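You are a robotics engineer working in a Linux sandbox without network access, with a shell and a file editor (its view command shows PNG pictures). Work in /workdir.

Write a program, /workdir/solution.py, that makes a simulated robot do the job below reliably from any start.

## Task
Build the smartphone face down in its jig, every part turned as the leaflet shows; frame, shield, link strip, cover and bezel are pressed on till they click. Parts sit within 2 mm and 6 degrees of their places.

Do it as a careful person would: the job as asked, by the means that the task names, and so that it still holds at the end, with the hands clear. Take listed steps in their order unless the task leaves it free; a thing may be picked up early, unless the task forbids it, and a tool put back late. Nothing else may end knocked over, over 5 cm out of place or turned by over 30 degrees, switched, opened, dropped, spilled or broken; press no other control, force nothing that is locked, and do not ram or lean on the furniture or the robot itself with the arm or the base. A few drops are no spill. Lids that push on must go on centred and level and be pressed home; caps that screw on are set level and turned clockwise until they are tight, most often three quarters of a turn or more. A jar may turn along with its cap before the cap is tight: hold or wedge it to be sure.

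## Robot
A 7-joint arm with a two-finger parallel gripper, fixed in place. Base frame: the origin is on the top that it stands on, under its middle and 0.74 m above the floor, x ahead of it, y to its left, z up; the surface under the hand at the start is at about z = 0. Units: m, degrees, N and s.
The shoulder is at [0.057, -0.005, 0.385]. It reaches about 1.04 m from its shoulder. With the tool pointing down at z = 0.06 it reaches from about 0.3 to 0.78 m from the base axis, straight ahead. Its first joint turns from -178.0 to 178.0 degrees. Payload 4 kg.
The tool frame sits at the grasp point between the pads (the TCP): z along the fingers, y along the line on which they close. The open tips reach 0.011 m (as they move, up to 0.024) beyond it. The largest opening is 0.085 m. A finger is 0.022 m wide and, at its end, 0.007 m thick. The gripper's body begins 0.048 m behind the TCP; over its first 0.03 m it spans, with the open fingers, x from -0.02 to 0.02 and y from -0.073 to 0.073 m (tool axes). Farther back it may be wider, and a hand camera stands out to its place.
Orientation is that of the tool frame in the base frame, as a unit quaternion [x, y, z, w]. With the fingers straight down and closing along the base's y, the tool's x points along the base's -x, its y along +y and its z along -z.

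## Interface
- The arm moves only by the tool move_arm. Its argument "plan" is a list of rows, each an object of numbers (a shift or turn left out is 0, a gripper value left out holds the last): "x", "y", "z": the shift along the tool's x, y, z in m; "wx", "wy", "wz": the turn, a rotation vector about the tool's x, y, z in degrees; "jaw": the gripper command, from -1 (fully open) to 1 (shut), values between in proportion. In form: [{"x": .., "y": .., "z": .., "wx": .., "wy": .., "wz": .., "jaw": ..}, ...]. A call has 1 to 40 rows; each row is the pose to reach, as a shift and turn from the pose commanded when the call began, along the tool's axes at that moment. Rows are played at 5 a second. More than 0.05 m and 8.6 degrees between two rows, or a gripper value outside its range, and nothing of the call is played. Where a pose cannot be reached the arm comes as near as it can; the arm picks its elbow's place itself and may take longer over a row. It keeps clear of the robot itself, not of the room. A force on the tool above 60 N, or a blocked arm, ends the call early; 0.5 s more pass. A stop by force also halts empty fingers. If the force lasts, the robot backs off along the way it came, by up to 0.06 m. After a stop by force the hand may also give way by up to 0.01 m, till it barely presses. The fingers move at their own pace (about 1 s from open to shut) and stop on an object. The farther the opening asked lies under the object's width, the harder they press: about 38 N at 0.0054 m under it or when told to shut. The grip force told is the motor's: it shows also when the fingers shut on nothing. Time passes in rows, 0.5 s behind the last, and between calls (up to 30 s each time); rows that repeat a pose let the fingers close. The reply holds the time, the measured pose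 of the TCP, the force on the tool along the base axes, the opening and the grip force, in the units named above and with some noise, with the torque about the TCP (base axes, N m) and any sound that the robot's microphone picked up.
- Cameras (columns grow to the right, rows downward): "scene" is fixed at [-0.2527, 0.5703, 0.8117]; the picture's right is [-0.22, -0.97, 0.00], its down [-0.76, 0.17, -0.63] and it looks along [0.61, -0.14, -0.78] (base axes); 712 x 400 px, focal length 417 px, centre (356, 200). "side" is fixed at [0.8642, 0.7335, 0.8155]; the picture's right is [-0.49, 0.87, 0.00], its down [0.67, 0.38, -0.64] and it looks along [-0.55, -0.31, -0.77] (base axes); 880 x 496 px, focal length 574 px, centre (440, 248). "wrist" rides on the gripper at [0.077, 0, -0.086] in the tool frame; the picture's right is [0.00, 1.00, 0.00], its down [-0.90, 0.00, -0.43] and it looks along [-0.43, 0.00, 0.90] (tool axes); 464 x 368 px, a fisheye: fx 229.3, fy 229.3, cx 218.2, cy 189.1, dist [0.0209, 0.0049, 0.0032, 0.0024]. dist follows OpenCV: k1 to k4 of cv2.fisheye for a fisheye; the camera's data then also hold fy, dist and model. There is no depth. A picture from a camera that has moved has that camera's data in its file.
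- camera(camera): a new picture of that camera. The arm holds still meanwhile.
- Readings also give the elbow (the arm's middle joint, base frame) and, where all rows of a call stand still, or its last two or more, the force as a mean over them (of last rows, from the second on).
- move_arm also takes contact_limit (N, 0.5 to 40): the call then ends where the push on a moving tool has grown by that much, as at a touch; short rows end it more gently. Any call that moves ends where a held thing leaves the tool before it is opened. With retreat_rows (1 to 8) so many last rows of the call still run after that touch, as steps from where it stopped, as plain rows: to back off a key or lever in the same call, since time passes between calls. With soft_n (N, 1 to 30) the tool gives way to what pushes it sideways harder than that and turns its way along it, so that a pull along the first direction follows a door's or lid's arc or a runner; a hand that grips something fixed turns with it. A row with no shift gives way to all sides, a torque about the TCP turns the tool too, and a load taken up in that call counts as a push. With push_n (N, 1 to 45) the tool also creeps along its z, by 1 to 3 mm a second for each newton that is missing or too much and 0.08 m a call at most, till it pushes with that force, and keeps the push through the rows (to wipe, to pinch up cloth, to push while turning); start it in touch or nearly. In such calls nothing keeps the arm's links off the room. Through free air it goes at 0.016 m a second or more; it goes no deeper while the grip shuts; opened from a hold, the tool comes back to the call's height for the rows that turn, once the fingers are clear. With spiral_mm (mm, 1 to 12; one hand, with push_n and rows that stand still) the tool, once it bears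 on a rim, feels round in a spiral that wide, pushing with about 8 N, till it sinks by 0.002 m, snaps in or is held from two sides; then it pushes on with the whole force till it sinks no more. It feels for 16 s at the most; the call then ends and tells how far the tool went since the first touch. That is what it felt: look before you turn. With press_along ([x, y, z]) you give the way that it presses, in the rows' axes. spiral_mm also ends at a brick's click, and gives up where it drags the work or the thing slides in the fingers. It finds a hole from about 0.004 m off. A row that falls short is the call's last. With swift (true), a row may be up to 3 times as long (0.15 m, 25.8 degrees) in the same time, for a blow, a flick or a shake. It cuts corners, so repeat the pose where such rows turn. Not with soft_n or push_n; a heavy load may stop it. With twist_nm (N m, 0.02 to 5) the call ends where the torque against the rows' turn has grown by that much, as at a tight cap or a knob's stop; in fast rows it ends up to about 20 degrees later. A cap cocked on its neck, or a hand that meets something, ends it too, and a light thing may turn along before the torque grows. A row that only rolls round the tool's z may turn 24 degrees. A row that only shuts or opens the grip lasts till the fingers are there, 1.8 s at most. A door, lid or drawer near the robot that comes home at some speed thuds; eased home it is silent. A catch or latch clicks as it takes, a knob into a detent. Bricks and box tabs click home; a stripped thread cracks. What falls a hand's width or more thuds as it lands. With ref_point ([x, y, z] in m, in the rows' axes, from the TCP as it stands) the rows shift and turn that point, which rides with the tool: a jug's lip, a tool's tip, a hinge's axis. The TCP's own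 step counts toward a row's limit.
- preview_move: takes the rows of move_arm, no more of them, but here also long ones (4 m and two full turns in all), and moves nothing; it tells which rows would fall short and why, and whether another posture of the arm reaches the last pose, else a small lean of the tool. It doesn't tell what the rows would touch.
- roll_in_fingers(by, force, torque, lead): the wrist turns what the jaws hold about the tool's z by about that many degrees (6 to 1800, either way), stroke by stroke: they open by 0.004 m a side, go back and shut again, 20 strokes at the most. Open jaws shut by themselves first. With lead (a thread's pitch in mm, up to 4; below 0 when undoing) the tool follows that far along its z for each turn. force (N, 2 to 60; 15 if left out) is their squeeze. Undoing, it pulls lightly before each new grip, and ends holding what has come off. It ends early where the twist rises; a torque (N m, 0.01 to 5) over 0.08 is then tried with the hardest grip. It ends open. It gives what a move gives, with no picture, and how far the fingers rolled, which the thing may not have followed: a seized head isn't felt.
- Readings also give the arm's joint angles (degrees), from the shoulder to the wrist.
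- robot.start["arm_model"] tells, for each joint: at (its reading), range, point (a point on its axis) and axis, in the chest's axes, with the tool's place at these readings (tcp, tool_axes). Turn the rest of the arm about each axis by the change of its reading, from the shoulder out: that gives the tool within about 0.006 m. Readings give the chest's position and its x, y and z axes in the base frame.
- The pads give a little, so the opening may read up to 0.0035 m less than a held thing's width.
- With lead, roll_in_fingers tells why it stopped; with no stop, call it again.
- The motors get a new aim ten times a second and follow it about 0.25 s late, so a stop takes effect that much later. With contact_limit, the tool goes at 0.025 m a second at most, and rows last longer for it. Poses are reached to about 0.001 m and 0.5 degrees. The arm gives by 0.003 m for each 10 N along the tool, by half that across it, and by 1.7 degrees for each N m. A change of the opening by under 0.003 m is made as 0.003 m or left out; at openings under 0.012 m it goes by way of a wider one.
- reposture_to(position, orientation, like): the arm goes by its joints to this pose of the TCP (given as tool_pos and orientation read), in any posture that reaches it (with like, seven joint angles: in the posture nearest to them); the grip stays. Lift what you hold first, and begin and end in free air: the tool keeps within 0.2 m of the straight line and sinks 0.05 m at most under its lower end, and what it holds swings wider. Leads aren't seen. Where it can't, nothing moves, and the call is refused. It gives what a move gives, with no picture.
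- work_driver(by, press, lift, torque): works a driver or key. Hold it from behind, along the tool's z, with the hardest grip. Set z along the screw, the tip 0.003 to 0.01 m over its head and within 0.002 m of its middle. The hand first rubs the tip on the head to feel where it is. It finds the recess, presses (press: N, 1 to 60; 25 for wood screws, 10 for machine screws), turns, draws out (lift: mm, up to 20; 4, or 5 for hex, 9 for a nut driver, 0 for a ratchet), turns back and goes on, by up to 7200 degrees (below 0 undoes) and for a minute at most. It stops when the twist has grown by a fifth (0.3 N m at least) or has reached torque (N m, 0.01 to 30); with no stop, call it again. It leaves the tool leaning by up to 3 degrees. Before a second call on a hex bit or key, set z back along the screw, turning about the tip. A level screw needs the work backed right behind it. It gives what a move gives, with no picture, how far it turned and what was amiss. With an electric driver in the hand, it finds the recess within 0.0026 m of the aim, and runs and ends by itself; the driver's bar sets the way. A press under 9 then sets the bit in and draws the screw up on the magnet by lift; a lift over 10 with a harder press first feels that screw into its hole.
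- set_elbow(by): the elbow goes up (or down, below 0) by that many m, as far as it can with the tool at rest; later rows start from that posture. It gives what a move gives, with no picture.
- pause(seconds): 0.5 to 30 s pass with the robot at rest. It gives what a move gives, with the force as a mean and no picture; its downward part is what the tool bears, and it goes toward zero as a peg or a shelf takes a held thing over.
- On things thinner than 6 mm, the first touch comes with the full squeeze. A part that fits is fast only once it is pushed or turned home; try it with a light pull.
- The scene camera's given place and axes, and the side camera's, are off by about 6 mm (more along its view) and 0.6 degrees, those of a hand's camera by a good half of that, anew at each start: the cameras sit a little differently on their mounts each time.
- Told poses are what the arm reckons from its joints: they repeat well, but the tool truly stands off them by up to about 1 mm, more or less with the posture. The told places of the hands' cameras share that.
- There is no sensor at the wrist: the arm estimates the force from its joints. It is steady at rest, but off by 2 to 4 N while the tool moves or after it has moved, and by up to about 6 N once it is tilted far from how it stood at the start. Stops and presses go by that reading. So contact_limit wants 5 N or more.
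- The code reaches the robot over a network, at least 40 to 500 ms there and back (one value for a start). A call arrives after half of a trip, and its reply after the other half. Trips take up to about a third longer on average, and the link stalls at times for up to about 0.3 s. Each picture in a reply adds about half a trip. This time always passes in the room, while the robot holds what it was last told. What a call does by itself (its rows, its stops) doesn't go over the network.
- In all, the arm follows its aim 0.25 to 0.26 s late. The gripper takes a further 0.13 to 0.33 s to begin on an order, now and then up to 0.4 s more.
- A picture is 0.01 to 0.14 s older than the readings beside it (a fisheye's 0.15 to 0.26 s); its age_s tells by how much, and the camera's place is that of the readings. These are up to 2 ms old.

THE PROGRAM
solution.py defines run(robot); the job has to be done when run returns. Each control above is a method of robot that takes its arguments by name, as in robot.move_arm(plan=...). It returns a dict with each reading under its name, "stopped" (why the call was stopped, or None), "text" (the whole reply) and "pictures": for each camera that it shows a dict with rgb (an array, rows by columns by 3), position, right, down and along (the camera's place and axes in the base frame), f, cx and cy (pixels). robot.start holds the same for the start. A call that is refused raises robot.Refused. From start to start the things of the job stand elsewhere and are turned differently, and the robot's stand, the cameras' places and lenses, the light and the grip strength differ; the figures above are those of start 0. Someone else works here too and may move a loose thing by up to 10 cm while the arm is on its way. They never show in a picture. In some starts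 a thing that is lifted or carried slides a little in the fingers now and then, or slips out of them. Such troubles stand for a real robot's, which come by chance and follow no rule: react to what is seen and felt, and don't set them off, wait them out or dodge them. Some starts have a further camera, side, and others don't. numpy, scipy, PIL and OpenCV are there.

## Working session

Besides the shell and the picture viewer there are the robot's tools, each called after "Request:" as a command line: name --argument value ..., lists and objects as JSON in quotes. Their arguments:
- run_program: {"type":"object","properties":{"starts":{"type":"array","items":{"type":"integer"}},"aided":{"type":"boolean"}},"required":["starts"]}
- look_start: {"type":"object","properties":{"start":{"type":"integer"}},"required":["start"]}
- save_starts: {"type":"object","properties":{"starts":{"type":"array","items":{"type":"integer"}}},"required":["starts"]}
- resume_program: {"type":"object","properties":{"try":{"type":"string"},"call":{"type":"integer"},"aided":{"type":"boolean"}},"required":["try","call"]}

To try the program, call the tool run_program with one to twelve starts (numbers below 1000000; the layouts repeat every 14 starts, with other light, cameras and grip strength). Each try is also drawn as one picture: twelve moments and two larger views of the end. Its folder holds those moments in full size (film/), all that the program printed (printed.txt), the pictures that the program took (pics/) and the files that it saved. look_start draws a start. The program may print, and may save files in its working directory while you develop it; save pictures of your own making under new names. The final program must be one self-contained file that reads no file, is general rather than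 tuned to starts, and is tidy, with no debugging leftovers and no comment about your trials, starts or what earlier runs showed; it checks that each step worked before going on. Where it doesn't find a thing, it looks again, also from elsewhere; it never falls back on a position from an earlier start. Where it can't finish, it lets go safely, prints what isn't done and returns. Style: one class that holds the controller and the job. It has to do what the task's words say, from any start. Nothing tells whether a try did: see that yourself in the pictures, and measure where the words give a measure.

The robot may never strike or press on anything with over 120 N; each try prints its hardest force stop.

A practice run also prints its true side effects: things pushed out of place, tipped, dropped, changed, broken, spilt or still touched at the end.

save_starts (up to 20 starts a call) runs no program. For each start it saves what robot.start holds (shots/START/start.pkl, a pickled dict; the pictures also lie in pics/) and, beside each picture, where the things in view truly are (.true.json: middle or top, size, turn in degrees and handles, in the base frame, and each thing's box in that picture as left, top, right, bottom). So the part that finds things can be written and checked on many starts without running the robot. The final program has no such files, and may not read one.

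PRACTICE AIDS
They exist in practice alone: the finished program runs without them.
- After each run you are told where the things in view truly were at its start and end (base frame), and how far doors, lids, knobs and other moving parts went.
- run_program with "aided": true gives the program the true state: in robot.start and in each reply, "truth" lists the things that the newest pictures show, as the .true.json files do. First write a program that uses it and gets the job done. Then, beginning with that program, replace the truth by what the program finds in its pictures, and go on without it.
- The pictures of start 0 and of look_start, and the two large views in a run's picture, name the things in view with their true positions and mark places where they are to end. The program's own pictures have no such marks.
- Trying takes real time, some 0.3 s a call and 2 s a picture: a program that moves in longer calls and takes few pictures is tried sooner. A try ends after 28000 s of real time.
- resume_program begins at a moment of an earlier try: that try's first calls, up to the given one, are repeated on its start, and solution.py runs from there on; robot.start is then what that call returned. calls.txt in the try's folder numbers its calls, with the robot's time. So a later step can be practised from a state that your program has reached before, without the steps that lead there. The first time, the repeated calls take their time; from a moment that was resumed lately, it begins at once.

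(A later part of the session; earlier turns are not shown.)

```bash
cd /workdir && cmp solution.py tmp/final_053.py && ls runs/053_start216/pics | grep wrist.png | tr '\n' ' '
```

```text
000_wrist.png 005_wrist.png 009_wrist.png 012_wrist.png 016_wrist.png 019_wrist.png 023_wrist.png 027_wrist.png 030_wrist.png 034_wrist.png 049_wrist.png 052_wrist.png 056_wrist.png 059_wrist.png 063_wrist.png 067_wrist.png 070_wrist.png 074_wrist.png 089_wrist.png 092_wrist.png 096_wrist.png 099_wrist.png 103_wrist.png 107_wrist.png 111_wrist.png 114_wrist.png 118_wrist.png 
```

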